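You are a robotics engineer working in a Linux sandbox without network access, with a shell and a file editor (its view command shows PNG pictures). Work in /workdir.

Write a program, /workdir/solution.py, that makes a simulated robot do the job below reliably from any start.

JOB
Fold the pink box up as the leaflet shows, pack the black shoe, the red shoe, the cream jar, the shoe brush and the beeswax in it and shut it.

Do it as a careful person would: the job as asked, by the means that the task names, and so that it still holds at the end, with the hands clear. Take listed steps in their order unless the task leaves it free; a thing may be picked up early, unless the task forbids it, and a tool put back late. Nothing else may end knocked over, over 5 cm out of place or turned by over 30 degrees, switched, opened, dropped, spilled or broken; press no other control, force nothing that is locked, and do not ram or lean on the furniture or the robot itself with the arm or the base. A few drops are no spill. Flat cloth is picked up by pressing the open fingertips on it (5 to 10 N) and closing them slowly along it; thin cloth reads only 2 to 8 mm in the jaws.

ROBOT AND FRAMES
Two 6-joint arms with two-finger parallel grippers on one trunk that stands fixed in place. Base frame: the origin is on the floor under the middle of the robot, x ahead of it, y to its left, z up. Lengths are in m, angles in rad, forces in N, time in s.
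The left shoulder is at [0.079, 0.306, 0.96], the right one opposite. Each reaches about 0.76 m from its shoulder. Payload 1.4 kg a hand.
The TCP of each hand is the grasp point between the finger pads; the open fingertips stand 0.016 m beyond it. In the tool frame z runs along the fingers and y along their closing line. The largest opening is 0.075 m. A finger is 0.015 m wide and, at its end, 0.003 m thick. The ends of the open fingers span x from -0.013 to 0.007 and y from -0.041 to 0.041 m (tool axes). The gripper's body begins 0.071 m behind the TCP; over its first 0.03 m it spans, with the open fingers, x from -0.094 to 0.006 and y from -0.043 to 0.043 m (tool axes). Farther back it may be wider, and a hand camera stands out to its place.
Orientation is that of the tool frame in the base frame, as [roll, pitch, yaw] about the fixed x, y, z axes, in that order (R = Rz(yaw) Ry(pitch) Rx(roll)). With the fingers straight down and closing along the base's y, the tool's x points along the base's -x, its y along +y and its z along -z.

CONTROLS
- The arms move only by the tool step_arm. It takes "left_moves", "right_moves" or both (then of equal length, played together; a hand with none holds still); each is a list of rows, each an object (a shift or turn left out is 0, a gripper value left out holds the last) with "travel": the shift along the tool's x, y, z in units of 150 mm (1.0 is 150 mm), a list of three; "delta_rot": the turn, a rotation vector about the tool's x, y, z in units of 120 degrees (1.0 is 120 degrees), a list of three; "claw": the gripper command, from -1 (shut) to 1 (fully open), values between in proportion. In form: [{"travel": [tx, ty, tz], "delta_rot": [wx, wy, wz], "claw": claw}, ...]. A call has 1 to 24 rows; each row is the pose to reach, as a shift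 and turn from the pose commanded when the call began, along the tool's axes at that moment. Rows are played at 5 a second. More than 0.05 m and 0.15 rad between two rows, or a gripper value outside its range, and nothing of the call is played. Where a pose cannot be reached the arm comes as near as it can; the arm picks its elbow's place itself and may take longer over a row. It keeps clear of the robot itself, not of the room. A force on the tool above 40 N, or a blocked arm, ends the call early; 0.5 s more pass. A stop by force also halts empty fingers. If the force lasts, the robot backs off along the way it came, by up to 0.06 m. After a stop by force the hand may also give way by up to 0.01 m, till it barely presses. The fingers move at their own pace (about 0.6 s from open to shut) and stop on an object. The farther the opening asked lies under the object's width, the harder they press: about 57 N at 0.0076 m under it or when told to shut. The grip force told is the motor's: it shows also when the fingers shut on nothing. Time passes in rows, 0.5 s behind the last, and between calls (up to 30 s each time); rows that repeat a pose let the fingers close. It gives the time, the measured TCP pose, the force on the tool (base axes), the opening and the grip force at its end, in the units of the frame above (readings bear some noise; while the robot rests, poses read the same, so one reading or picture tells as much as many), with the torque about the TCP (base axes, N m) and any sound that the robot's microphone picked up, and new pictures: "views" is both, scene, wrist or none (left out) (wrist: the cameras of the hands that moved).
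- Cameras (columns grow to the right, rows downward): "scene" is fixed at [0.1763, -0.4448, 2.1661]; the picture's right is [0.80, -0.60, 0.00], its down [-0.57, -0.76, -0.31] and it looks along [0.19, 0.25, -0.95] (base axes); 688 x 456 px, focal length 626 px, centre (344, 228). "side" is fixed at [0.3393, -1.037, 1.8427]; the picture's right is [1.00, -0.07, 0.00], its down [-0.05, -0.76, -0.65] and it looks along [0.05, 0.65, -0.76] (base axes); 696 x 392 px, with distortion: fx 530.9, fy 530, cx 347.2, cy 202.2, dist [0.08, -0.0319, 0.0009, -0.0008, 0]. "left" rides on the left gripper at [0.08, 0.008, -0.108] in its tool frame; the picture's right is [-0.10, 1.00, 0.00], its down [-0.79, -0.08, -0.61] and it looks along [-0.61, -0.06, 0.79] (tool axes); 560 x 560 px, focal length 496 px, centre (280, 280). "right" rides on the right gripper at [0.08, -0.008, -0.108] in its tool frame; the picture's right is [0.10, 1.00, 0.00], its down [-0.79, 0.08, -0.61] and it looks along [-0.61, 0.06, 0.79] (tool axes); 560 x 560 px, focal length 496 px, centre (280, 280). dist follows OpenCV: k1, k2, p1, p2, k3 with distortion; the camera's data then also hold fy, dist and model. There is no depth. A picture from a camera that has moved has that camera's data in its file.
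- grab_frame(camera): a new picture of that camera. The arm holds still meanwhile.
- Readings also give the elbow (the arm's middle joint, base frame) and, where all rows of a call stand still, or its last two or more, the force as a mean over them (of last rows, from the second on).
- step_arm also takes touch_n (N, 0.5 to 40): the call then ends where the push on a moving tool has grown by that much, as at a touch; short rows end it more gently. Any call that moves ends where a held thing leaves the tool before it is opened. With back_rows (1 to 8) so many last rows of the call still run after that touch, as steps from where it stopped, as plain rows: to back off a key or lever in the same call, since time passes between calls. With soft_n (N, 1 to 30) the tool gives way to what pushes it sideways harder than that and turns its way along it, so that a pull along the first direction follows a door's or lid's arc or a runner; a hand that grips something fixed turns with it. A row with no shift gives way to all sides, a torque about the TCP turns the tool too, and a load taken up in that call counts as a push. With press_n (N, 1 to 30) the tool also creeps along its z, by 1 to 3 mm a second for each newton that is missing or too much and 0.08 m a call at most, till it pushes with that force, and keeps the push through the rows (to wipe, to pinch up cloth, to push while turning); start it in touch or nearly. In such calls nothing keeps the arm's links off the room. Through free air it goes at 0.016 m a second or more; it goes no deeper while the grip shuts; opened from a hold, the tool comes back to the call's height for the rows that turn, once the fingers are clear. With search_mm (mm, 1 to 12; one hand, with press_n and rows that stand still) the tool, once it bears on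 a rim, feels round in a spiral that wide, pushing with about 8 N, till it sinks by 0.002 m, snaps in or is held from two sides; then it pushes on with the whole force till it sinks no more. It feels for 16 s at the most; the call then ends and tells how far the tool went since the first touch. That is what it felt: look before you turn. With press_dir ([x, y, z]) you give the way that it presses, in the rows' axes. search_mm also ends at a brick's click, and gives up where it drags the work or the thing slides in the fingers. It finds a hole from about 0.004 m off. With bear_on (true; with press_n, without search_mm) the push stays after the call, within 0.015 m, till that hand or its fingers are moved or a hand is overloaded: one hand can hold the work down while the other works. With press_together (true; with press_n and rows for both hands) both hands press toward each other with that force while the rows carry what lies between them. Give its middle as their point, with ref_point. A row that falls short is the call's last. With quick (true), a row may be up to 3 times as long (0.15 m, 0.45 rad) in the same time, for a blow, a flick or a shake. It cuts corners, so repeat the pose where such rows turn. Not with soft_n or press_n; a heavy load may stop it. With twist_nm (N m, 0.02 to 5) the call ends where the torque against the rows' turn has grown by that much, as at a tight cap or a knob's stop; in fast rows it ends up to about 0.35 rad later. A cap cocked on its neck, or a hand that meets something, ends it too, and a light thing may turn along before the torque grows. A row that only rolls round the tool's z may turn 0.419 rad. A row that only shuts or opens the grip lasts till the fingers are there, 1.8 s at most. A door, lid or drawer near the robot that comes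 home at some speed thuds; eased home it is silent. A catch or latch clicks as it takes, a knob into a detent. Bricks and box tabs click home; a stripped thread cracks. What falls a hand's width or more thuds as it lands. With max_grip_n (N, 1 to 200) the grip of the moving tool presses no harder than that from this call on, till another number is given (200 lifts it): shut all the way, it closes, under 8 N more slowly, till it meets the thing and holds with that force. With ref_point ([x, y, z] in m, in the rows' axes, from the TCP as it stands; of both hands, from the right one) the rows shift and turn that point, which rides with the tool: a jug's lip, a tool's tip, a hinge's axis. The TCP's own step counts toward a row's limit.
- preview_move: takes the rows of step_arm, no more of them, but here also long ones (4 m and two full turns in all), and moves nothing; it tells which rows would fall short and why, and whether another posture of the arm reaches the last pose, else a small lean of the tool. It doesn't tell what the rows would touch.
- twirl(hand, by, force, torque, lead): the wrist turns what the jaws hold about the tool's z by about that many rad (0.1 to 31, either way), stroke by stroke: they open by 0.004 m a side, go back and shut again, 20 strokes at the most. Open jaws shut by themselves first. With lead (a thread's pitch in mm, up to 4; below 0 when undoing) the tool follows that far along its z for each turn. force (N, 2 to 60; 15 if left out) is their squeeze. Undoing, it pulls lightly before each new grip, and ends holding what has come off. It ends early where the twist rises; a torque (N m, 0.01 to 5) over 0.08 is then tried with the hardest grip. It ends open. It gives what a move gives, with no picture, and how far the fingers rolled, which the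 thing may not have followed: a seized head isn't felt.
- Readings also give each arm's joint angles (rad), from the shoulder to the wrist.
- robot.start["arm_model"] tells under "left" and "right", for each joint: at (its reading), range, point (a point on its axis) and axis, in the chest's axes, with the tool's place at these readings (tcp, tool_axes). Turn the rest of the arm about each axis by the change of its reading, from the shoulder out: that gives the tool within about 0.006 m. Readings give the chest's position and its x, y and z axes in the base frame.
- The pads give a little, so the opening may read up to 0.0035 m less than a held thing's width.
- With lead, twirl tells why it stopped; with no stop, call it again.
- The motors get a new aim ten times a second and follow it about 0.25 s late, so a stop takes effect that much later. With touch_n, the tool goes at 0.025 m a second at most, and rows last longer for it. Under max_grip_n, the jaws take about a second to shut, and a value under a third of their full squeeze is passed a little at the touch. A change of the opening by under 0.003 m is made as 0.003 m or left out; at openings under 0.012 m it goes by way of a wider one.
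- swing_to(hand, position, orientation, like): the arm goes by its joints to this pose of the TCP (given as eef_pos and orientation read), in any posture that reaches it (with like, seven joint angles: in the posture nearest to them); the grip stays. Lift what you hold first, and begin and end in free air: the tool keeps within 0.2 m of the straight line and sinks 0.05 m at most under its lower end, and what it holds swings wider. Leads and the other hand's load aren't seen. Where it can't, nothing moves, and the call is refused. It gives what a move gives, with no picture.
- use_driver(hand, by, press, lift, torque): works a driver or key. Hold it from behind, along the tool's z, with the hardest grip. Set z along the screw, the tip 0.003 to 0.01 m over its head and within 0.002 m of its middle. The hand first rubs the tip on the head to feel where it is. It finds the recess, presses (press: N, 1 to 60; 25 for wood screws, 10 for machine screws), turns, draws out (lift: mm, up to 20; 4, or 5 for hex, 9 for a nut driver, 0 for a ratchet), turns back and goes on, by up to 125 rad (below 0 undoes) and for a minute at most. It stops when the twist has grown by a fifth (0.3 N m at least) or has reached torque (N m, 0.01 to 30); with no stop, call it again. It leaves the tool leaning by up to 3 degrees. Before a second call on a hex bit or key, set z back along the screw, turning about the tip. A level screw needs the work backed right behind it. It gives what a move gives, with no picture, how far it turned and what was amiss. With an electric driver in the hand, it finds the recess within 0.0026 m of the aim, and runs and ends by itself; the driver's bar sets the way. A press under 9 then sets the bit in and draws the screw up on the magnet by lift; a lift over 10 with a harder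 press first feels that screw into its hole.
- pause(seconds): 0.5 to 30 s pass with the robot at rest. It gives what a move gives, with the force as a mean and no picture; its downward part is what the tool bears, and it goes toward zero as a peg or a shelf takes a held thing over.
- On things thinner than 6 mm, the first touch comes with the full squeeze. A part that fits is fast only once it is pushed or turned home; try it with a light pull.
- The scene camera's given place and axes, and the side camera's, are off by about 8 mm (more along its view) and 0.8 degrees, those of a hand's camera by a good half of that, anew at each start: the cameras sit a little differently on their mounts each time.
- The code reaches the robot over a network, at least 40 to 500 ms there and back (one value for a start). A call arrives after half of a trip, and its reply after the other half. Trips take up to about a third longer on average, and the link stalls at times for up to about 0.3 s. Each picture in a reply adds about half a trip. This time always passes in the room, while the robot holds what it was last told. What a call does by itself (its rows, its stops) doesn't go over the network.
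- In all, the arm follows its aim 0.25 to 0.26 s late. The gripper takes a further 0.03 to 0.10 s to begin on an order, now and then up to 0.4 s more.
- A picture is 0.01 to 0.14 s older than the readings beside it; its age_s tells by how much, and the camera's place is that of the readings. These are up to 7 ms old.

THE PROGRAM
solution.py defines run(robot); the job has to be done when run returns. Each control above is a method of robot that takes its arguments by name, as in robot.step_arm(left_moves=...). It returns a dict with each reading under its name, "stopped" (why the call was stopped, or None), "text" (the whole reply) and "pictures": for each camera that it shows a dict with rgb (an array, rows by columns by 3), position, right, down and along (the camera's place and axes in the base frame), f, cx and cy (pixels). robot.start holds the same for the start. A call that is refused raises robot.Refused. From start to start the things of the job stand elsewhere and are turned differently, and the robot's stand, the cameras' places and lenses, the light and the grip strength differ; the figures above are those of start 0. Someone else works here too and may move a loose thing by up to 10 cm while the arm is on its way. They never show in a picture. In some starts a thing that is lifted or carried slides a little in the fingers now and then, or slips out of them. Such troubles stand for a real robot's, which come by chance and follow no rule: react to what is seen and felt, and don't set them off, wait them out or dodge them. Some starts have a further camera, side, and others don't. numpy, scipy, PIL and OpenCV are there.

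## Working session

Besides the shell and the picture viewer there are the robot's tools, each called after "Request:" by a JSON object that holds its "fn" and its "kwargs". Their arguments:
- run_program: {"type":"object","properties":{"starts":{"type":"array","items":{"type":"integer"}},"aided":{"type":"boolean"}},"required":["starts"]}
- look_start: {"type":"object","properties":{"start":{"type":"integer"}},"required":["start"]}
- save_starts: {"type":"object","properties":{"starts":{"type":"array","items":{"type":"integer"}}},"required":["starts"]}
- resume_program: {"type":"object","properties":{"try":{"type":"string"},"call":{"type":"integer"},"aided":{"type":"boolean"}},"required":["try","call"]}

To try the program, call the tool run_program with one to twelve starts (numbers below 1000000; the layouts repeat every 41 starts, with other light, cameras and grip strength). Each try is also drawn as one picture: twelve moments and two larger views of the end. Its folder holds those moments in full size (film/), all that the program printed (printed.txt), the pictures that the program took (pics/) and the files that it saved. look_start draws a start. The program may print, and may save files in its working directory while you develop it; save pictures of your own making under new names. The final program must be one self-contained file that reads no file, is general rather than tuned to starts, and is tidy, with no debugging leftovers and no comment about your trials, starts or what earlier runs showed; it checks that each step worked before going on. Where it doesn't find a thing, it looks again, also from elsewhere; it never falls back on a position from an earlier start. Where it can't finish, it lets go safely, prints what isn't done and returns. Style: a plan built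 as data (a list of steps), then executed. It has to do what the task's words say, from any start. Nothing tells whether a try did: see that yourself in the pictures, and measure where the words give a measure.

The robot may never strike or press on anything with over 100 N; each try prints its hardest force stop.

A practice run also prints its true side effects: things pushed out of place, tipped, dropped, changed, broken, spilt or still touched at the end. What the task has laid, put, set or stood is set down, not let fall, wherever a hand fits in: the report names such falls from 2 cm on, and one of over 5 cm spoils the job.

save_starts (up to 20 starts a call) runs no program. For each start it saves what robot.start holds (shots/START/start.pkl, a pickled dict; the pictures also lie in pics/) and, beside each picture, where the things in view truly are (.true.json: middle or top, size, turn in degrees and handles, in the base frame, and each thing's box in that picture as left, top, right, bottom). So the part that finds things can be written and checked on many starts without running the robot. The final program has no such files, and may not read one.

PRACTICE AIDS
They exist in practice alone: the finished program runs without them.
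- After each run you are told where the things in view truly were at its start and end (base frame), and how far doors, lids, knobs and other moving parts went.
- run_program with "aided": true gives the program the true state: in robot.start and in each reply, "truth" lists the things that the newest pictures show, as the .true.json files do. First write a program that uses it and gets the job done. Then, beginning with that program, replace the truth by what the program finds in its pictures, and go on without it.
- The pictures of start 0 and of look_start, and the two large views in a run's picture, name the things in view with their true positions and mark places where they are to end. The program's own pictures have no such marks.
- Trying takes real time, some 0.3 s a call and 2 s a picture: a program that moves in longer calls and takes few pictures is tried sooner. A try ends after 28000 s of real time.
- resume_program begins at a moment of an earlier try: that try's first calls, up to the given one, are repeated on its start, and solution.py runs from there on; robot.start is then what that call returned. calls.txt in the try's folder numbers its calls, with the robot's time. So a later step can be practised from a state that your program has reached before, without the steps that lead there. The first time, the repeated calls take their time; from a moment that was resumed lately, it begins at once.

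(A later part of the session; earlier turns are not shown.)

```bash
cd /workdir && cat y4.py && cat dev.py && cat mk.sh dry.py dryrun.py
```

```text
def meet(roll, force):
    touch_table(roll, roll.beside(10), roll.beside(0, (0, -2)))
    roll.arm.move(roll.beside(0, (-3, -3), 0), roll.beside(0, (-force, -2), 0), step=6)
    roll.frame = shift(*np.clip(roll.miss()[:2], -10, 10)) @ roll.frame
    roll.arm.move(roll.beside(0, (-force, -2), 0), step=6)
def front(cell):
    score, roll, hold = arrange(*roll_options(cell)); note('roll', score, roll, hold); arm = roll.arm
    take_places(cell, roll, roll.beside(60), hold); frame = roll.frame
    meet(roll, 7)
    arm.move(*[roll.rising(a, 0) for a in (6, 12, 18, 20, 18, 12, 6)], roll.beside(4, (-2, 0), 0), roll.beside(4), step=4); show('rel', roll)
    roll.frame = frame
    meet(roll, 5); ov = 3
    arm.move(*[roll.rising(b, ov) for b in range(5, 81, 5)], step=5); show(80, roll)
    assert roll.push()[0] < -1.5
    for k in range(3):
        x, z = roll.place(); ov = np.sqrt(87.6**2 - (x-3.5)**2) - z; print('overlap %.1f' % ov)
        if abs(ov-8) < 1.5: break
        p = roll.rising(80, 8); p.force = p.force + (0, 0, -2.7*np.sign(8-ov)*(1+0.3*k)); arm.move(p, step=3)
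    arm.move(*[roll.rising(b, ov) for b in (85, 90, 95)], step=5); show(95, roll)
    for a in range(30, 91, 15): arm.move(*[roll.tipping(b, ov) for b in (a-10, a-5, a)], step=5); show(('tip', a), roll); assert np.linalg.norm(roll.push()) > 3
    assert roll.place()[1] < 47
    for a in range(0, 91, 15): arm.move(*[roll.sinking(b, ov) for b in (a-10, a-5, a)][2*(a==0):], step=5, views='wrist'); show(('sink', a), roll)
    cell.call('pause', seconds=1); arm.move(*[roll.tip(-20, 12, gap=35, lean=0)]*3, roll.tip(-20, 70, gap=35, lean=0)); show('rel', roll)
    leave_places(cell, roll, hold); cell.look('scene'); print(hinges()); checkpoint(cell, 'roll')
def run(robot):
    global show, hinges
    cell = begin(robot); DEV.strict = True; w = cell.world; show0 = show
    show = lambda t, f: t in ('over', 'rel') and print('  ', t, hinges())
    for n in ('left side', 'right side'): lift_side(cell, n); assert now(n) != 0; bend_side(cell, n); scene(cell)
    carry(cell, shift(335,-35,TABLE)@rz(20)); carry(cell, shift(356,4,TABLE)@rz(0)); checkpoint(cell, 'carried')
    for n in ('left front ear', 'right front ear', 'left back ear', 'right back ear'): fold_ear(cell, n); scene(cell)
    checkpoint(cell, 'B')
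    show = show0; hinges = lambda: ' '.join('%s%.0f' % (v, DEV.truth[k]['now']) for k, v in SHORT.items() if k in DEV.seen and v in ('FW', 'WT', 'IW', 'FL', 'SL'))
    front(cell)
import pickle, base64, sys
np.set_printoptions(precision=1, suppress=True, linewidth=200)
SHORT = {'pink box '+k: v for k, v in {'left side':'SL','right side':'SR','left front ear':'FL','right front ear':'FR','left back ear':'BL','right back ear':'BR','front wall':'FW','wall top':'WT','inner wall':'IW','back wall':'BW','lid':'LID','left lid wing':'WL','right lid wing':'WR','lid flap':'FLAP'}.items()}
class DEV: truth = {}; seen = []; calls = 0; cell = None; resume = None; views = []
def _take(r):
    if r.get('truth'): DEV.seen = [t['name'] for t in r['truth']]
    for t in r.get('truth') or []: DEV.truth[t['name']] = t
_call = Cell.call
def _devcall(s, name, **a):
    DEV.calls += 1; DEV.cell = s
    try: r = _call(s, name, **a)
    except s.robot.Refused as e: print('  REFUSED', name, str(e)[:200]); raise
    _take(r)
    for l in r['text'].split('\n'):
        if name != 'preview_move' and not l.startswith(('left_', 'right_', 'time', 'chest', 'taken', 'stops so far', 'left joints allow', 'right joints allow')) and l.strip(): print('  !!', l[:200])
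    return r
Cell.call = _devcall
_look = Cell.look
def _devlook(s, camera):
    v = _look(s, camera); w = s.world
    pickle.dump(dict(camera=camera, focal=v.focal, centre=v.centre, mount=v.mount, joints=getattr(v, 'joints', None), gap=getattr(v, 'gap', None), state=w.state, cov=w.covariance, truth=dict(DEV.truth), seen=DEV.seen, call=DEV.calls, rgb=v.raw), open('view_%03d.pkl' % DEV.calls, 'wb'))
    return v
Cell.look = _devlook
_vinit = View.__init__
def _devview(s, camera, picture, arm=None): _vinit(s, camera, picture, arm); s.raw = picture['rgb']
View.__init__ = _devview
def now(name):
    k = 'pink box '+name.replace(' wing', ' lid wing'); return DEV.truth[k]['now'] if k in DEV.seen else np.nan
def hinges(): return ' '.join('%s%.0f' % (v, DEV.truth[k]['now']) for k, v in SHORT.items() if k in DEV.seen and abs(DEV.truth[k]['now']) > 0.5)
def truebox():
    b = DEV.truth.get('pink box'); return '%.0f %.0f z%.0f yaw%.0f t%s' % (*np.array(b['centre'])*1000, b['yaw'], b['tilt']) if b else ''
def checkpoint(cell, name):
    d = dict(world=cell.world.__dict__, arms={h: {k: (v.__dict__ if k == 'goal' else v) for k, v in a.__dict__.items() if k != 'cell'} for h, a in cell.arms.items()}, calls=DEV.calls, truth=DEV.truth, extra={k: v for k, v in cell.__dict__.items() if k not in ('robot', 'readings', 'world', 'arms')})
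    pickle.dump(d, open('ck_%s.pkl' % name, 'wb')); print('CHECKPOINT', name, 'call', DEV.calls, 't%.0f' % cell.readings['time'])
def begin(robot):
    _take(robot.start); cell = Cell(robot); DEV.cell = cell
    if DEV.resume:
        d = pickle.loads(base64.b64decode(DEV.resume)); cell.world.__dict__.update(d['world']); DEV.calls = d['calls']; DEV.truth = {**d['truth'], **DEV.truth}; cell.__dict__.update(d['extra'])
        for h, a in d['arms'].items():
            g = Pose(None); g.__dict__.update(a['goal']); cell.arms[h].__dict__.update(a, goal=g)
    return cell
_play = Cell.play
def _devplay(s, rows, **o):
    ok = _play(s, rows, **o)
    if not ok and getattr(DEV, 'strict', False): raise Stuck('stopped')
    return ok
Cell.play = _devplay
def note(name, score, way, hold=None):
    print('==', name, 'score %.0f' % score, way.arm.hand, {k: v for k, v in way.__dict__.items() if isinstance(v, (int, float))}, hold and (apply(inverse(DEV.cell.world.box()) @ hold.frame, (0,0,0))[:2], hold.turn[:3,2].round(2).tolist()))
def show(tag, f):
    if hasattr(f, 'place'): print(' ', tag, 'tip', f.place(), 'P', f.arm.push() @ f.frame[:3,:3], 'g%.0f' % f.arm.gap(), hinges())
    else: print(' ', tag, 'miss', (f.arm.tool()-f.arm.goal.tool)[:3,3], 'P', f.arm.push(), 'g%.0f' % f.arm.gap(), hinges())
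def scene(cell):
    w = cell.world; w.doubt_box(5, 2); s = w.see_box(cell.look('scene'), None, (5, 4, 3, 2, 2)); print('scene %.2f' % s, w.state[:3], ' '.join('%s%.0f' % (v, w.angle(k[9:].replace('lid wing', 'wing'))) for k, v in SHORT.items() if abs(w.angle(k[9:].replace('lid wing', 'wing'))) > 1), '|', truebox(), hinges())
#!/bin/bash
# ./mk.sh X.py [checkpoint.pkl]
cd /workdir; cat src/*.py dev.py $1 > solution.py
if [ -n "$2" ]; then echo "DEV.resume = '$(base64 -w0 $2)'" >> solution.py; python3 -c "import pickle;print('call',pickle.load(open('$2','rb'))['calls'])"; fi
python3 -m py_compile solution.py
import pickle,sys,time
exec(''.join(open('src/'+f).read() for f in sorted(__import__('os').listdir('src')) if f.endswith('.py')))
np.set_printoptions(precision=1,suppress=True,linewidth=200)
class R: start=pickle.load(open('shots/18/start.pkl','rb'))
cell=Cell(R()); w=cell.world
def load(p):
    d=pickle.load(open(p,'rb')); w.__dict__.update(d['world']); cell.__dict__.update(d['extra']); return d
# runs solution.py against an ideal robot without pictures, to catch crashes and infeasible steps
import pickle, sys, time
src = open('/workdir/solution.py').read(); exec(compile(src, 'solution.py', 'exec'))
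class R:
    start = pickle.load(open('/workdir/shots/18/start.pkl', 'rb'))
    class Refused(Exception): pass
_rp = Arm.read_pose
Arm.read_pose = lambda s: forward(s.hand, s.plan(s.goal)[0]) if hasattr(s, 'goal') else _rp(s)
Arm.gap = lambda s: max(s.goal.gap, 2) if hasattr(s, 'goal') else 75
Arm.push = lambda s: s.goal.force
Arm.resume = lambda s: None
def fake(s, name, **a):
    DEV.calls += 1
    for k in ('left_moves', 'right_moves'):
        last = np.eye(4)
        for m in a.get(k, []):
            p = nudge(np.r_[np.array(m['travel'])*150, np.array(m['delta_rot'])*120]); d = inverse(last) @ p; last = p
            assert np.linalg.norm(d[:3,3]) < 50 and np.linalg.norm(turn_of(d)) < 8.59, ('row too long', d[:3,3], turn_of(d))
    return dict(stopped=None, text='')
Cell.call = fake; Cell.look = lambda s, c: None
World.see_box = lambda *a, **k: 1.0; World.search_box = lambda s, *a, **k: s.state
show = scene = checkpoint = lambda *a: None; now = lambda n: 8.0; hinges = lambda: ''
t = time.time(); run(R()); print('dry ok', DEV.calls, 'calls %.0f s' % (time.time()-t))
```

```bash
cd /workdir && cat src/a_geom.py src/b_box.py
```

```text
"""Fold the pink box from its flat blank, pack five things into it and shut it.

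Lengths are in mm and poses are 4x4 matrices. Angles are in degrees, but for joint angles (rad).
"""
import re

import cv2
import numpy as np
from scipy.ndimage import map_coordinates
from scipy.spatial.transform import Rotation

HANDS = ("left", "right")
OTHER = {"left": "right", "right": "left"}
SIDE = {"left": 1, "right": -1}
TABLE = 740.0


class Stuck(Exception):
    """A step cannot be finished."""


# ---------------------------------------------------------------- poses

def shift(x=0.0, y=0.0, z=0.0):
    pose = np.eye(4)
    pose[:3, 3] = x, y, z
    return pose


def _about(i, j, degrees):
    pose = np.eye(4)
    pose[i, i] = pose[j, j] = cos(degrees)
    pose[j, i] = sin(degrees)
    pose[i, j] = -pose[j, i]
    return pose


def sin(degrees):
    return np.sin(np.radians(degrees))


def cos(degrees):
    return np.cos(np.radians(degrees))


def bearing(x, y):
    return np.degrees(np.arctan2(y, x))


def wrap(degrees, period=360.0):
    return (degrees + period / 2) % period - period / 2


def rx(degrees):
    return _about(1, 2, degrees)


def ry(degrees):
    return _about(2, 0, degrees)


def rz(degrees):
    return _about(0, 1, degrees)


def pose_of(axes, position):
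    pose = shift(*position)
    pose[:3, :3] = axes
    return pose


def nudge(six):
    """The pose of a shift (mm) and a rotation vector (degrees)."""
    return pose_of(cv2.Rodrigues(np.radians(six[3:6]))[0], six[:3])


def inverse(pose):
    return pose_of(pose[:3, :3].T, -pose[:3, :3].T @ pose[:3, 3])


def apply(pose, points):
    return np.asarray(points, float) @ pose[:3, :3].T + pose[:3, 3]


def turn_of(pose):
    return Rotation.from_matrix(pose[:3, :3]).as_rotvec(degrees=True)


def blend(a, b, share):
    step = inverse(a) @ b
    return a @ nudge(np.r_[step[:3, 3], turn_of(step)] * share)


def unit(vectors):
    vectors = np.asarray(vectors, float)
    return vectors / (np.linalg.norm(vectors, axis=-1, keepdims=True) + 1e-12)


# ---------------------------------------------------------------- kinematics

DOWN = ry(180)                      # fingers straight down, closing along y
TIP = 16.0                          # the fingertips' place along the tool's z
OPEN = 75.0
UPPER_ARM, FOREARM, FOREARM_DROP, WRIST = 264.0, 245.0, 60.0, 74.0
FLANGE = ry(90) @ shift(44.0, 0, 166.4)
AXES = (2, 1, 1, 1, 2, 0)
LOW = np.array([-2.58, -1.536, -1.536, -1.536, -1.536, -2.059])
HIGH = np.array([2.58, 2.059, 1.483, 1.536, 1.536, 2.059])
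STIFFNESS = np.array([80e3, 80e3, 80e3, 10e3, 10e3, 10e3])      # N mm / rad
FLEX = np.array([0.5, 0.5, 1.0, 15.0, 15.0, 15.0]) * 1e-6       # rad / N mm, unseen by the motors
LOAD_FLEX = 0.4 * FLEX
FRICTION = np.array([0.004, 0.0045, 0.004, 0.005, 0.005, 0.005])  # rad by which a joint trails
LINK_WEIGHTS = ((1, (0, 0, 132), 12.8), (2, (122, 0, 30), 9.8), (3, (0, 0, 0), 4.4),
                (4, (0, 0, 0), 3.9), (6, (-30, 0, -100), 7.4))


def links(hand, q):
    """The frames of the six joints and of the tool."""
    steps = ((60, 300 * SIDE[hand], 960), (20, 0, 0), (0, 0, UPPER_ARM), (FOREARM, 0, FOREARM_DROP),
             (WRIST, 0, 0), (0, 0, 0))
    frames, frame = [], np.eye(4)
    for step, axis, angle in zip(steps, AXES, np.degrees(q)):
        frame = frame @ shift(*step) @ (rx, ry, rz)[axis](angle)
        frames.append(frame)
    return frames + [frame @ FLANGE]


def forward(hand, q):
    return links(hand, q)[6]


def solve(hand, pose):
    """Joint angles for a tool pose, and how far they lie inside the arm's limits (below 0: out of reach)."""
    wrist = pose @ inverse(FLANGE)
    x, y, z = wrist[:3, 3] - (60, 300 * SIDE[hand], 960)
    swivel = bearing(x, y)
    axes = rz(-swivel) @ wrist
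    pitch, yaw = bearing(axes[0, 0], -axes[2, 0]), np.degrees(np.arcsin(np.clip(axes[1, 0], -1, 1)))
    rest = rz(-yaw) @ ry(-pitch) @ axes
    out, up = np.hypot(x, y) - 20 - WRIST * cos(pitch), z + WRIST * sin(pitch)
    span, lower = np.hypot(out, up), np.hypot(FOREARM, FOREARM_DROP)
    bend = np.degrees(np.arccos(np.clip((span ** 2 - UPPER_ARM ** 2 - lower ** 2) / (2 * UPPER_ARM * lower), -1, 1)))
    shoulder = bearing(up, out) - bearing(UPPER_ARM + lower * cos(bend), lower * sin(bend))
    elbow = bend + bearing(FOREARM, FOREARM_DROP) - 90
    q = np.radians([swivel, shoulder, elbow, wrap(pitch - shoulder - elbow), yaw, bearing(rest[1, 1], rest[2, 1])])
    return q, min(np.minimum(q - LOW, HIGH - q).min(), (UPPER_ARM + lower - 4 - span) / 100)


def torques(frames, point, force, joints=6):
    """The joint torques with which the arm exerts a force at a point."""
    return np.array([np.cross(point - frame[:3, 3], force) @ frame[:3, axis] if i < joints else 0.0
                     for i, (frame, axis) in enumerate(zip(frames, AXES))])


def sag(hand, q):
    """How far the links bend beyond the motors under their own weight."""
    frames = links(hand, q)
    return FLEX * sum(torques(frames, apply(frames[link], centre), (0, 0, -weight), link + 1)
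                      for link, centre, weight in LINK_WEIGHTS)


# The arm as balls: link, centre, radius. The jaws' balls are counted from the pad and mirrored.
JAW_BALLS = np.array([(7, 1, 9, 0), (-15, 19, -19, 0), (-65, 32, -50, 0), (16, 9, -53, 2)])
ARM_BALLS = ((6, (-93, 50, -69), 1), (6, (-93, -50, -69), 1), (6, (-59, 50, -92), 0), (6, (-59, -50, -92), 0),
             (6, (-12, 48, -81), 0), (6, (-12, -48, -81), 0), (6, (-103, 0, -84), 2), (6, (-28, 0, -133), 26),
             (6, (-40, 0, -165), 28), (6, (-54, 0, -153), 30), (6, (10, 0, -118), 0), (6, (47, 0, -128), 2),
             (6, (87, 0, -125), 9), (4, (-4, 0, -16), 33), (3, (10, 0, 0), 52), (3, (78, 0, 60), 37),
             (3, (57, 0, 59), 36), (3, (-5, 29, 7), 26), (3, (-5, -29, 7), 26), (3, (72, 0, 38), 34),
             (2, (212, 0, 52), 43), (2, (175, 0, 53), 36), (2, (143, 0, 75), 41), (2, (100, 0, 59), 33),
             (2, (25, 0, 68), 80), (2, (-4, 0, 2), 62))
RADII = np.r_[JAW_BALLS[:, 3], JAW_BALLS[:, 3], [ball[2] for ball in ARM_BALLS]]
BEAM_FRONT, BEAM_LOW, BEAM_HIGH, BEAM_END = 166.0, 782.0, 870.0, 430.0


def balls(hand, q, gap):
    frames, jaw = links(hand, q), JAW_BALLS[:, :3] + (0, gap / 2, 0)
    return np.r_[apply(frames[6], np.r_[jaw, jaw * (1, -1, 1)]),
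                 [apply(frames[link], centre) for link, centre, _ in ARM_BALLS]]


def beam_clearance(centres):
    """How far an arm's balls are from the beam that carries the arms."""
    x, y, z = centres.T
    beyond = np.maximum(np.c_[x - BEAM_FRONT, abs(y) - BEAM_END, np.maximum(BEAM_LOW - z, z - BEAM_HIGH)], 0)
    return (np.linalg.norm(beyond, axis=1) - np.maximum(RADII, 8)).min()


# The hand more finely: a finger's far edge and thickness along the tool's z, and the blocks behind the fingers.
FINGER_Z, FINGER_EDGE, FINGER_BACK = (-40, -31, -12, TIP), (-94, -45, -27, -6.3), (24, 15.4, 7.5, 2.7)
BLOCKS = np.array([((-94, -45, -90), (7, 45, -62)), ((-76, -32, -200), (-12, 32, -85)), ((0, -20, -138), (98, 20, -104))])


def hand_clearance(tool, gap, points):
    """How far the hand is from the nearest of the points."""
    points = apply(inverse(tool), points)
    x, y, z = points[:, 0], abs(points[:, 1]) - gap / 2, points[:, 2]
    finger = np.max([0.75 * (np.interp(z, FINGER_Z, FINGER_EDGE) - x), x - 6.6, -y,
                     y - np.interp(z, FINGER_Z, FINGER_BACK), z - TIP, -70 - z], axis=0)
    blocks = np.maximum(BLOCKS[:, :1] - points, points - BLOCKS[:, 1:]).max(2)
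    return min(finger.min(), blocks.min())


def hand_height(tool, gap):
    """How far the hand, its fingers aside, is above the table."""
    knuckles = [(x, side * (gap / 2 + 24), -40) for x in (-94, 6.6) for side in (-1, 1)]
    blocks = np.where(tool[2, :3] > 0, BLOCKS[:, 0], BLOCKS[:, 1])
    return apply(tool, np.r_[knuckles, blocks])[:, 2].min() - TABLE


# ---------------------------------------------------------------- the blank

CARD = 3.0


def _mirrored(half):
    return half + [(-x, y) for x, y in reversed(half)]


def _panels():
    """name: (parent, a point of the crease, bearing away from the crease, outline), all in the flat blank."""
    panels = {
        "base": (None, None, None, _mirrored([(121.5, -70.7), (121.5, 67.4)])),
        "front wall": ("base", (0, -70.7), -90, _mirrored([(121.7, -111.8), (121.7, -70.7)])),
        "wall top": ("front wall", (0, -111.8), -90, _mirrored([(119, -118.4), (119, -111.8)])),
        "inner wall": ("wall top", (0, -118.4), -90, _mirrored([(116.1, -158.3), (119, -118.4)])),
        "back wall": ("base", (0, 67.4), 90, _mirrored([(121.7, 67.4), (121.7, 108.5)])),
        "lid": ("back wall", (0, 108.5), 90, _mirrored([(117.4, 108.5), (117.4, 236.6)])),
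        "lid flap": ("lid", (0, 236.6), 90, _mirrored([(111.9, 236.6), (100.7, 269.1)])),
    }
    for end, sign in (("left", -1), ("right", 1)):
        outward = 90 - 90 * sign
        for name, parent, crease, away, outline in (
                ("side", "base", (121.5, -1.8), outward, [(121.5, -67.4), (162.6, -67.4), (162.6, 63.8), (121.5, 63.8)]),
                ("front ear", end + " side", (142.8, -67.4), -90,
                 [(124.7, -121.2), (150.9, -121.2), (160.9, -101), (160.9, -67.4), (124.7, -67.4)]),
                ("back ear", end + " side", (142.8, 63.8), 90,
                 [(124.7, 63.8), (160.9, 63.8), (160.9, 92), (150.9, 112.2), (124.7, 112.2)]),
                ("wing", "lid", (117.4, 183.0), outward,
                 [(117.4, 114.3), (124.5, 116), (131, 120.7), (138.5, 129.2), (150.3, 149.4), (150.3, 216.9), (117.4, 229.7)]),
                ("tab", "inner wall", None, None, [(50.6, -161.2), (82.5, -161.2), (84.5, -158.3), (48.6, -158.3)])):
            panels[f"{end} {name}"] = (parent, crease and (sign * crease[0], crease[1]), away,
                                       [(sign * x, y) for x, y in outline[::sign]])
    return panels


PANELS = _panels()
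HINGES = [name for name, panel in PANELS.items() if panel[1]]
CREASE = {name: shift(*PANELS[name][1], CARD / 2) @ rz(PANELS[name][2]) for name in HINGES}
UNCREASE = {name: inverse(frame) for name, frame in CREASE.items()}


def _rim(outline, spacing=4.0):
    """Points along a counter-clockwise outline at mid thickness, and the outline's direction there."""
    points, directions = [], []
    for a, b in zip(outline, outline[1:] + outline[:1]):
        a, b = np.array([*a, CARD / 2]), np.array([*b, CARD / 2])
        length = np.linalg.norm(b - a)
        count = int(length // spacing)
        points += [a + (b - a) * (i + 0.5) / count for i in range(count)]
        directions += [(b - a) / length] * count
    return np.array(points), np.array(directions)


RIMS = {name: _rim(panel[3]) for name, panel in PANELS.items()}
SLABS = {name: np.array([(x, y, z) for x, y in panel[3] for z in (0, CARD)]) for name, panel in PANELS.items()}


def unfold(box, angles):
    """The pose that carries each panel from the flat blank to its place."""
    poses = {}
    for name, (parent, crease, _, _) in PANELS.items():
        poses[name] = poses[parent] if parent else box
        if crease:
            poses[name] = poses[name] @ CREASE[name] @ ry(-angles[name]) @ UNCREASE[name]
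    return poses
```

```bash
cd /workdir && cat src/c_arm.py src/e_start.py src/f_plan.py
```

```text
# ---------------------------------------------------------------- arms

class Pose:
    """Where the tool is to be: its true pose, the jaws' opening and the force it exerts at a point of the tool."""

    def __init__(self, tool, gap=None, force=(0, 0, 0), at=(0, 0, TIP)):
        self.tool, self.gap = tool, gap
        self.force, self.at = np.array(force, float), np.array(at, float)

    def toward(self, other, share):
        gap = None if other.gap is None else self.gap + (other.gap - self.gap) * share
        at = other.at if other.force.any() else self.at
        return Pose(blend(self.tool, other.tool, share), gap, self.force + (other.force - self.force) * share, at)


class Arm:
    """One arm, steered in true poses: its calibration, give under load and friction are made up for."""

    def __init__(self, cell, hand):
        self.cell, self.hand = cell, hand
        self.goal = Pose(self.tool(), self.gap())
        self.command = self.joints()
        self.aim = self.joints()
        self.trail = np.zeros(6)
        self.trim = np.zeros(6)

    def reading(self, name):
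        return self.cell.readings[f"{self.hand}_{name}"]

    def read_pose(self):
        return pose_of(Rotation.from_euler("xyz", self.reading("orientation")).as_matrix(),
                       np.array(self.reading("eef_pos")) * 1000)

    def joints(self):
        return solve(self.hand, self.read_pose())[0]

    def gap(self):
        return self.reading("finger_gap") * 1000

    def force(self):
        return np.array(self.reading("ft_force"))

    def bent_joints(self):
        """The joint angles with the links' bend under their weight and under the force asked for."""
        q = self.joints()
        load = self.load(q, self.goal) if hasattr(self, "goal") else 0
        return q + sag(self.hand, q) - LOAD_FLEX * load

    def tool(self):
        world = self.cell.world
        return world.stand(self.hand) @ forward(self.hand, self.bent_joints() + world.offsets(self.hand))

    def load(self, q, pose):
        frames = links(self.hand, q)
        return torques(frames, apply(frames[6], pose.at), pose.force)

    def push(self):
        """The force that the tool exerts, from how far its joints give way."""
        q = self.joints()
        frames = links(self.hand, q)
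        point = apply(frames[6], self.goal.at)
        give = np.array([torques(frames, point, axis) for axis in np.eye(3)]).T / STIFFNESS[:, None]
        return np.linalg.lstsq(give, self.command - self.trail - self.trim - q, rcond=None)[0]

    def plan(self, pose):
        """The readings to expect at a pose, the command that gives them, and the margin to the arm's limits."""
        q, margin = solve(self.hand, inverse(self.cell.world.stand(self.hand)) @ pose.tool)
        load = self.load(q, pose)
        expected = q - self.cell.world.offsets(self.hand) - sag(self.hand, q) + LOAD_FLEX * load
        command = expected + load / STIFFNESS
        return expected, command, min(margin, solve(self.hand, forward(self.hand, command))[1])

    def swing(self, pose):
        """Go by the joints to a pose in free air."""
        expected, command, margin = self.plan(pose)
        if margin < 0:
            raise Stuck(f"the {self.hand} arm cannot reach its place")
        target, sign = forward(self.hand, command), -SIDE[self.hand]
        like = [sign * command[0], command[1], 0.0, command[2] + np.pi / 2, command[3],
                np.pi / 2 - sign * command[4], sign * command[5]]
        self.cell.call("swing_to", hand=self.hand, position=(target[:3, 3] / 1000).tolist(),
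                       orientation=Rotation.from_matrix(target[:3, :3]).as_euler("xyz").tolist(),
                       like=[float(angle) for angle in like])
        self.goal = Pose(pose.tool, self.goal.gap)
        self.command, self.aim = command, command
        self.trail, self.trim = np.zeros(6), np.zeros(6)
        if pose.gap is not None and abs(pose.gap - self.goal.gap) > 0.5:
            self.move(pose)

    def rows(self, poses, step, turn):
        """Cut the way through the poses into rows that the arm can play: (pose, plain command)."""
        rows, last, last_command = [], self.goal, self.aim
        for pose in poses:
            pose = Pose(pose.tool, last.gap if pose.gap is None else pose.gap, pose.force, pose.at)
            _, command, margin = self.plan(pose)
            if margin < 0:
                raise Stuck(f"the {self.hand} arm cannot reach its place")
            way = inverse(forward(self.hand, last_command)) @ forward(self.hand, command)
            count = int(max(np.linalg.norm(way[:3, 3]) / step, np.linalg.norm(turn_of(way)) / turn)) + 1
            for i in range(1, count + 1):
                between = last.toward(pose, i / count)
                rows.append((between, self.plan(between)[1]))
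            last, last_command = pose, command
        return rows

    def encode(self, rows):
        """The rows of one call of step_arm; each joint is led by as much as its friction holds it back."""
        origin, moves = inverse(forward(self.hand, self.command)), []
        for pose, aim in rows:
            self.trail = np.clip(self.trail + 2 * (aim - self.aim), -FRICTION, FRICTION)
            self.goal, self.aim = pose, aim
            self.command = np.clip(aim + self.trail + self.trim, LOW + 0.003, HIGH - 0.003)
            way = origin @ forward(self.hand, self.command)
            moves.append({"travel": (way[:3, 3] / 150).tolist(), "delta_rot": (turn_of(way) / 120).tolist(),
                          "claw": float(np.clip(2 * pose.gap / OPEN - 1, -1, 1))})
        return moves

    def move(self, *poses, step=25.0, turn=6.0, **options):
        return self.cell.play({self: self.rows(poses, step, turn)}, **options)

    def settle(self, within=0.8):
        """Trim the command in free air till the fingertips stand where they should."""
        for _ in range(4):
            miss = inverse(self.goal.tool) @ self.tool()
            if np.linalg.norm(apply(miss, (0, 0, TIP)) - (0, 0, TIP)) < within and np.linalg.norm(turn_of(miss)) < 0.5:
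                return
            error = self.plan(self.goal)[0] - self.joints()
            self.trail = np.clip(self.trail + 4 * error, -FRICTION, FRICTION)
            self.trim = np.clip(self.trim + 0.7 * error, -0.012, 0.012)
            self.move(self.goal)

    def resume(self):
        """Take the arm's measured place as its command, after a call that ended short."""
        self.goal = Pose(np.eye(4), self.goal.gap)
        self.goal.tool = self.tool()
        self.command, self.aim = self.joints(), self.joints()
        self.trail, self.trim = np.zeros(6), np.zeros(6)


class Cell:
    """The robot, its latest readings and what is known of its surroundings."""

    def __init__(self, robot):
        self.robot, self.readings = robot, robot.start
        self.world = World()
        self.arms = {hand: Arm(self, hand) for hand in HANDS}

    def call(self, name, **arguments):
        reply = getattr(self.robot, name)(**arguments)
        if "left_eef_pos" in reply:
            self.readings = reply
        return reply

    def play(self, rows, holding=False, **options):
        """Play rows for one arm or both; False if they were cut short. A slip ends them only while holding."""
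        while any(rows.values()):
            count = min(max(len(way) for way in rows.values()), 24)
            now = {arm: (way + way[-1:] * count)[:count] for arm, way in rows.items() if way}
            reply = self.call("step_arm", **{f"{arm.hand}_moves": arm.encode(way) for arm, way in now.items()}, **options)
            if reply["stopped"] and "left the tool" in reply["stopped"] and not holding:
                done = int(re.search(r"stopped in row (\d+)", reply["text"])[1])
                ahead = {arm: now[arm][done - 1][0] if arm in now else arm.goal for arm in self.arms.values()}
                for arm in self.arms.values():
                    arm.resume()
                rows = {arm: arm.rows([pose], 20, 6) + rows.get(arm, [])[done:] for arm, pose in ahead.items()}
            elif reply["stopped"] or "out of reach" in reply["text"]:
                for arm in self.arms.values():
                    arm.resume()
                return False
            else:
                rows = {arm: way[count:] for arm, way in rows.items()}
        return True

    def look(self, camera):
        picture = self.call("grab_frame", camera=camera)["pictures"][camera]
        return View(camera, picture, self.arms.get(camera))


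# ---------------------------------------------------------------- finding the blank and calibrating the arms

EYE = np.array([80.0, 0, -108.0])               # a hand camera's place in the tool
GAZE = unit([-0.39, 0, 0.92])                   # the middle of the part of its picture that the fingers leave free


def upright(hand, point, lean=0.0, tilt=0.0, roll=0.0):
    """The tool's turn over a point: leaning out from the arm's foot, tilted sideways and rolled."""
    return rz(bearing(point[0] - 60, point[1] - 300 * SIDE[hand])) @ ry(-lean) @ rx(tilt) @ rz(roll) @ DOWN


def aimed(turn, target, distance):
    """The tool pose with the given turn whose camera looks at the target."""
    return shift(*(np.asarray(target) - apply(turn, EYE + GAZE * distance))) @ turn


def park(cell, *hands):
    for hand in hands or HANDS:
        arm, place = cell.arms[hand], (200, 560 * SIDE[hand], 990)
        if np.linalg.norm(arm.goal.tool[:3, 3] - place) > 30 or arm.goal.gap < OPEN - 3:
            arm.swing(Pose(shift(*place) @ upright(hand, place), OPEN))


def find_blank(cell):
    world = cell.world
    view = cell.look("scene")
    world.state[world.BOX] = 420, -120, 0
    state = world.search_box(view, 240, 180, grain=16)
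    state = world.search_box(view, 20, 8, state, grain=4)
    world.state[world.BOX] = state[world.BOX]
    return world.see_box(view, state, (4, 3, 2, 2)) > 0.6


def calibration_views(cell, hand, count):
    """Poses as unlike each other as can be from which the hand's camera sees the blank's rim."""
    arm, box, random = cell.arms[hand], cell.world.box(), np.random.default_rng(0)
    corners = apply(box, [(x, y, 0) for x in (-135, 135) for y in (-125, 110, 230)])
    poses = []
    for _ in range(1500):
        target = corners[random.integers(len(corners))]
        turn = upright(hand, target, *random.uniform((-10, -35, -100), (35, 35, 100)))
        pose = Pose(aimed(turn, target, random.uniform(250, 330)), OPEN)
        x, y, z = pose.tool[:3, 3]
        lowest = min(z, apply(pose.tool, EYE)[2])
        if 250 < x < 500 and y * SIDE[hand] > -130 and lowest > TABLE + 110 and Sweep(arm, [pose]).room > 15:
            poses.append(pose)
    joints = np.array([arm.plan(pose)[0] for pose in poses]) * (2, 2, 2, 1.5, 1.5, 0.7)
    chosen = [np.linalg.norm(joints - joints.mean(0), axis=1).argmin()]
    while len(chosen) < count:
        chosen.append(np.linalg.norm(joints[:, None] - joints[chosen], axis=2).min(1).argmax())
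    return [poses[i] for i in chosen]


def calibrate(cell, hand, wanted=7):
    """Learn where an arm's fingers truly are from pictures of them and of the flat blank."""
    arm, world = cell.arms[hand], cell.world
    fingers, matched = False, 0
    for pose in calibration_views(cell, hand, 2 * wanted):
        try:
            arm.swing(pose)
        except cell.robot.Refused:
            continue
        view = cell.look(hand)
        fingers = fingers or world.see_fingers(view)
        if matched < 2:
            matched += world.see_box(view, world.search_box(view, 48, 8), (30, 20, 14, 8, 5, 3, 3)) > 0.6
        else:
            matched += world.see_box(view) > 0.6
        if fingers and matched >= wanted:
            break
    park(cell, hand)
    return fingers and matched >= wanted


# ---------------------------------------------------------------- arranging the two arms

FINGER_END = 6.3            # half the width of a fingertip
ENOUGH = 22.0               # more room than this is worth nothing


class Finger:
    """One finger, steered in the cross-section of a crease: x outward and z up from the hinge line."""

    def __init__(self, arm, frame, sense, pitch, along=0.0):
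        self.arm, self.frame, self.sense, self.along, self.pitch = arm, frame, sense, along, pitch

    def spot(self, gap, inner=False):
        return np.array([-FINGER_END * np.sign(self.pitch), self.sense * (gap if inner else -gap) / 2, TIP])

    def at(self, x, z, lean, gap, force=(0, 0), inner=False):
        """The outer finger's tip, or the inner one's, at a point; lean tips the hand outward."""
        spot = self.spot(gap, inner)
        turn = ry(lean) @ rz(90 * self.sense) @ DOWN @ ry(self.pitch)
        return Pose(self.frame @ shift(x, self.along, z) @ turn @ shift(*-spot), gap,
                    self.frame[:3, :3] @ (force[0], 0, force[1]), spot)

    def place(self):
        return apply(inverse(self.frame) @ self.arm.tool(), self.arm.goal.at)[::2]

    def push(self):
        return (self.arm.push() @ self.frame[:3, :3])[::2]

    def miss(self):
        """How far the fingertip is from where it was sent, in the base frame."""
        return apply(self.arm.tool() - self.arm.goal.tool, self.arm.goal.at)


class Hold:
    """Both open fingertips pressing the blank to the table."""

    def __init__(self, arm, box, spot, roll, lean, force, gap=OPEN):
        self.arm, self.force, self.gap = arm, force, gap
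        self.frame, self.turn = box @ shift(*spot, CARD), rz(roll) @ DOWN @ ry(lean)
        self.spot = np.array([-FINGER_END * np.sign(lean), 0, TIP])

    def at(self, height, share=0.0):
        return Pose(self.frame @ shift(z=height) @ self.turn @ shift(*-self.spot), self.gap,
                    self.frame[:3, :3] @ self.force * share, self.spot)


def between(these, those):
    """The least room between the balls of two arms, pose by pose: truly, and as the robot reckons when it moves."""
    distances = np.linalg.norm(these[:, (0, 2, 1, 2), :, None] - those[:, (0, 1, 2, 2), None], axis=-1)
    return (distances - np.maximum(RADII[:, None] + RADII, 10)).min()


class Sweep:
    """The room that an arm has on a way, and the balls that it fills there: truly, as read and as commanded."""

    def __init__(self, arm, poses, obstacles=()):
        self.room, self.balls = ENOUGH, []
        for pose in poses:
            expected, command, margin = arm.plan(pose)
            strain = inverse(forward(arm.hand, expected)) @ forward(arm.hand, command)
            self.room = min(self.room, 100 * margin, 100 - np.linalg.norm(strain[:3, 3]))
            if self.room < 0:
                return
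            world = arm.cell.world
            true, read, aimed = (balls(arm.hand, q, pose.gap) for q in (expected + world.offsets(arm.hand), expected, command))
            true = apply(world.stand(arm.hand), true)
            self.balls.append((true, read, aimed))
            self.room = min(self.room, beam_clearance(true), beam_clearance(aimed), hand_height(pose.tool, pose.gap))
            if len(obstacles):
                self.room = min(self.room, hand_clearance(pose.tool, pose.gap, obstacles) + 3)
        self.balls = np.array(self.balls)

    def beside(self, hold):
        """The room between the arms while the hold is taken, with this hand at its start, and while it is kept."""
        mine = np.r_[self.balls, self.balls[:1].repeat(len(hold.balls) - 1, 0)]
        others = np.r_[hold.balls[-1:].repeat(len(self.balls), 0), hold.balls[:-1]]
        return between(mine, others)


def usable(options, obstacles):
    """The options, given as (choice, poses, cost), that have room, as (choice, sweep, cost) and the best first."""
    sweeps = [(choice, Sweep(choice.arm, poses, obstacles), cost) for choice, poses, cost in options]
    return sorted([option for option in sweeps if option[1].room > 0], key=lambda option: option[2] - option[1].room)


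def arrange(ways, holds=None, obstacles=()):
    """The best working way, with the best hold by the other hand if holds are given, and their score."""
    best, ways = (-np.inf, None, None), usable(ways, obstacles)
    if holds is None:
        return (ways[0][1].room - ways[0][2], ways[0][0], None) if ways else best
    holds = usable(holds, obstacles)
    for way, sweep, cost in ways:
        for hold, held, hold_cost in holds:
            bound = min(sweep.room, held.room) - cost - hold_cost
            if hold.arm is not way.arm and bound > best[0]:
                score = min(bound, sweep.beside(held) - cost - hold_cost)
                best = max(best, (score, way, hold), key=lambda option: option[0])
    return best
```

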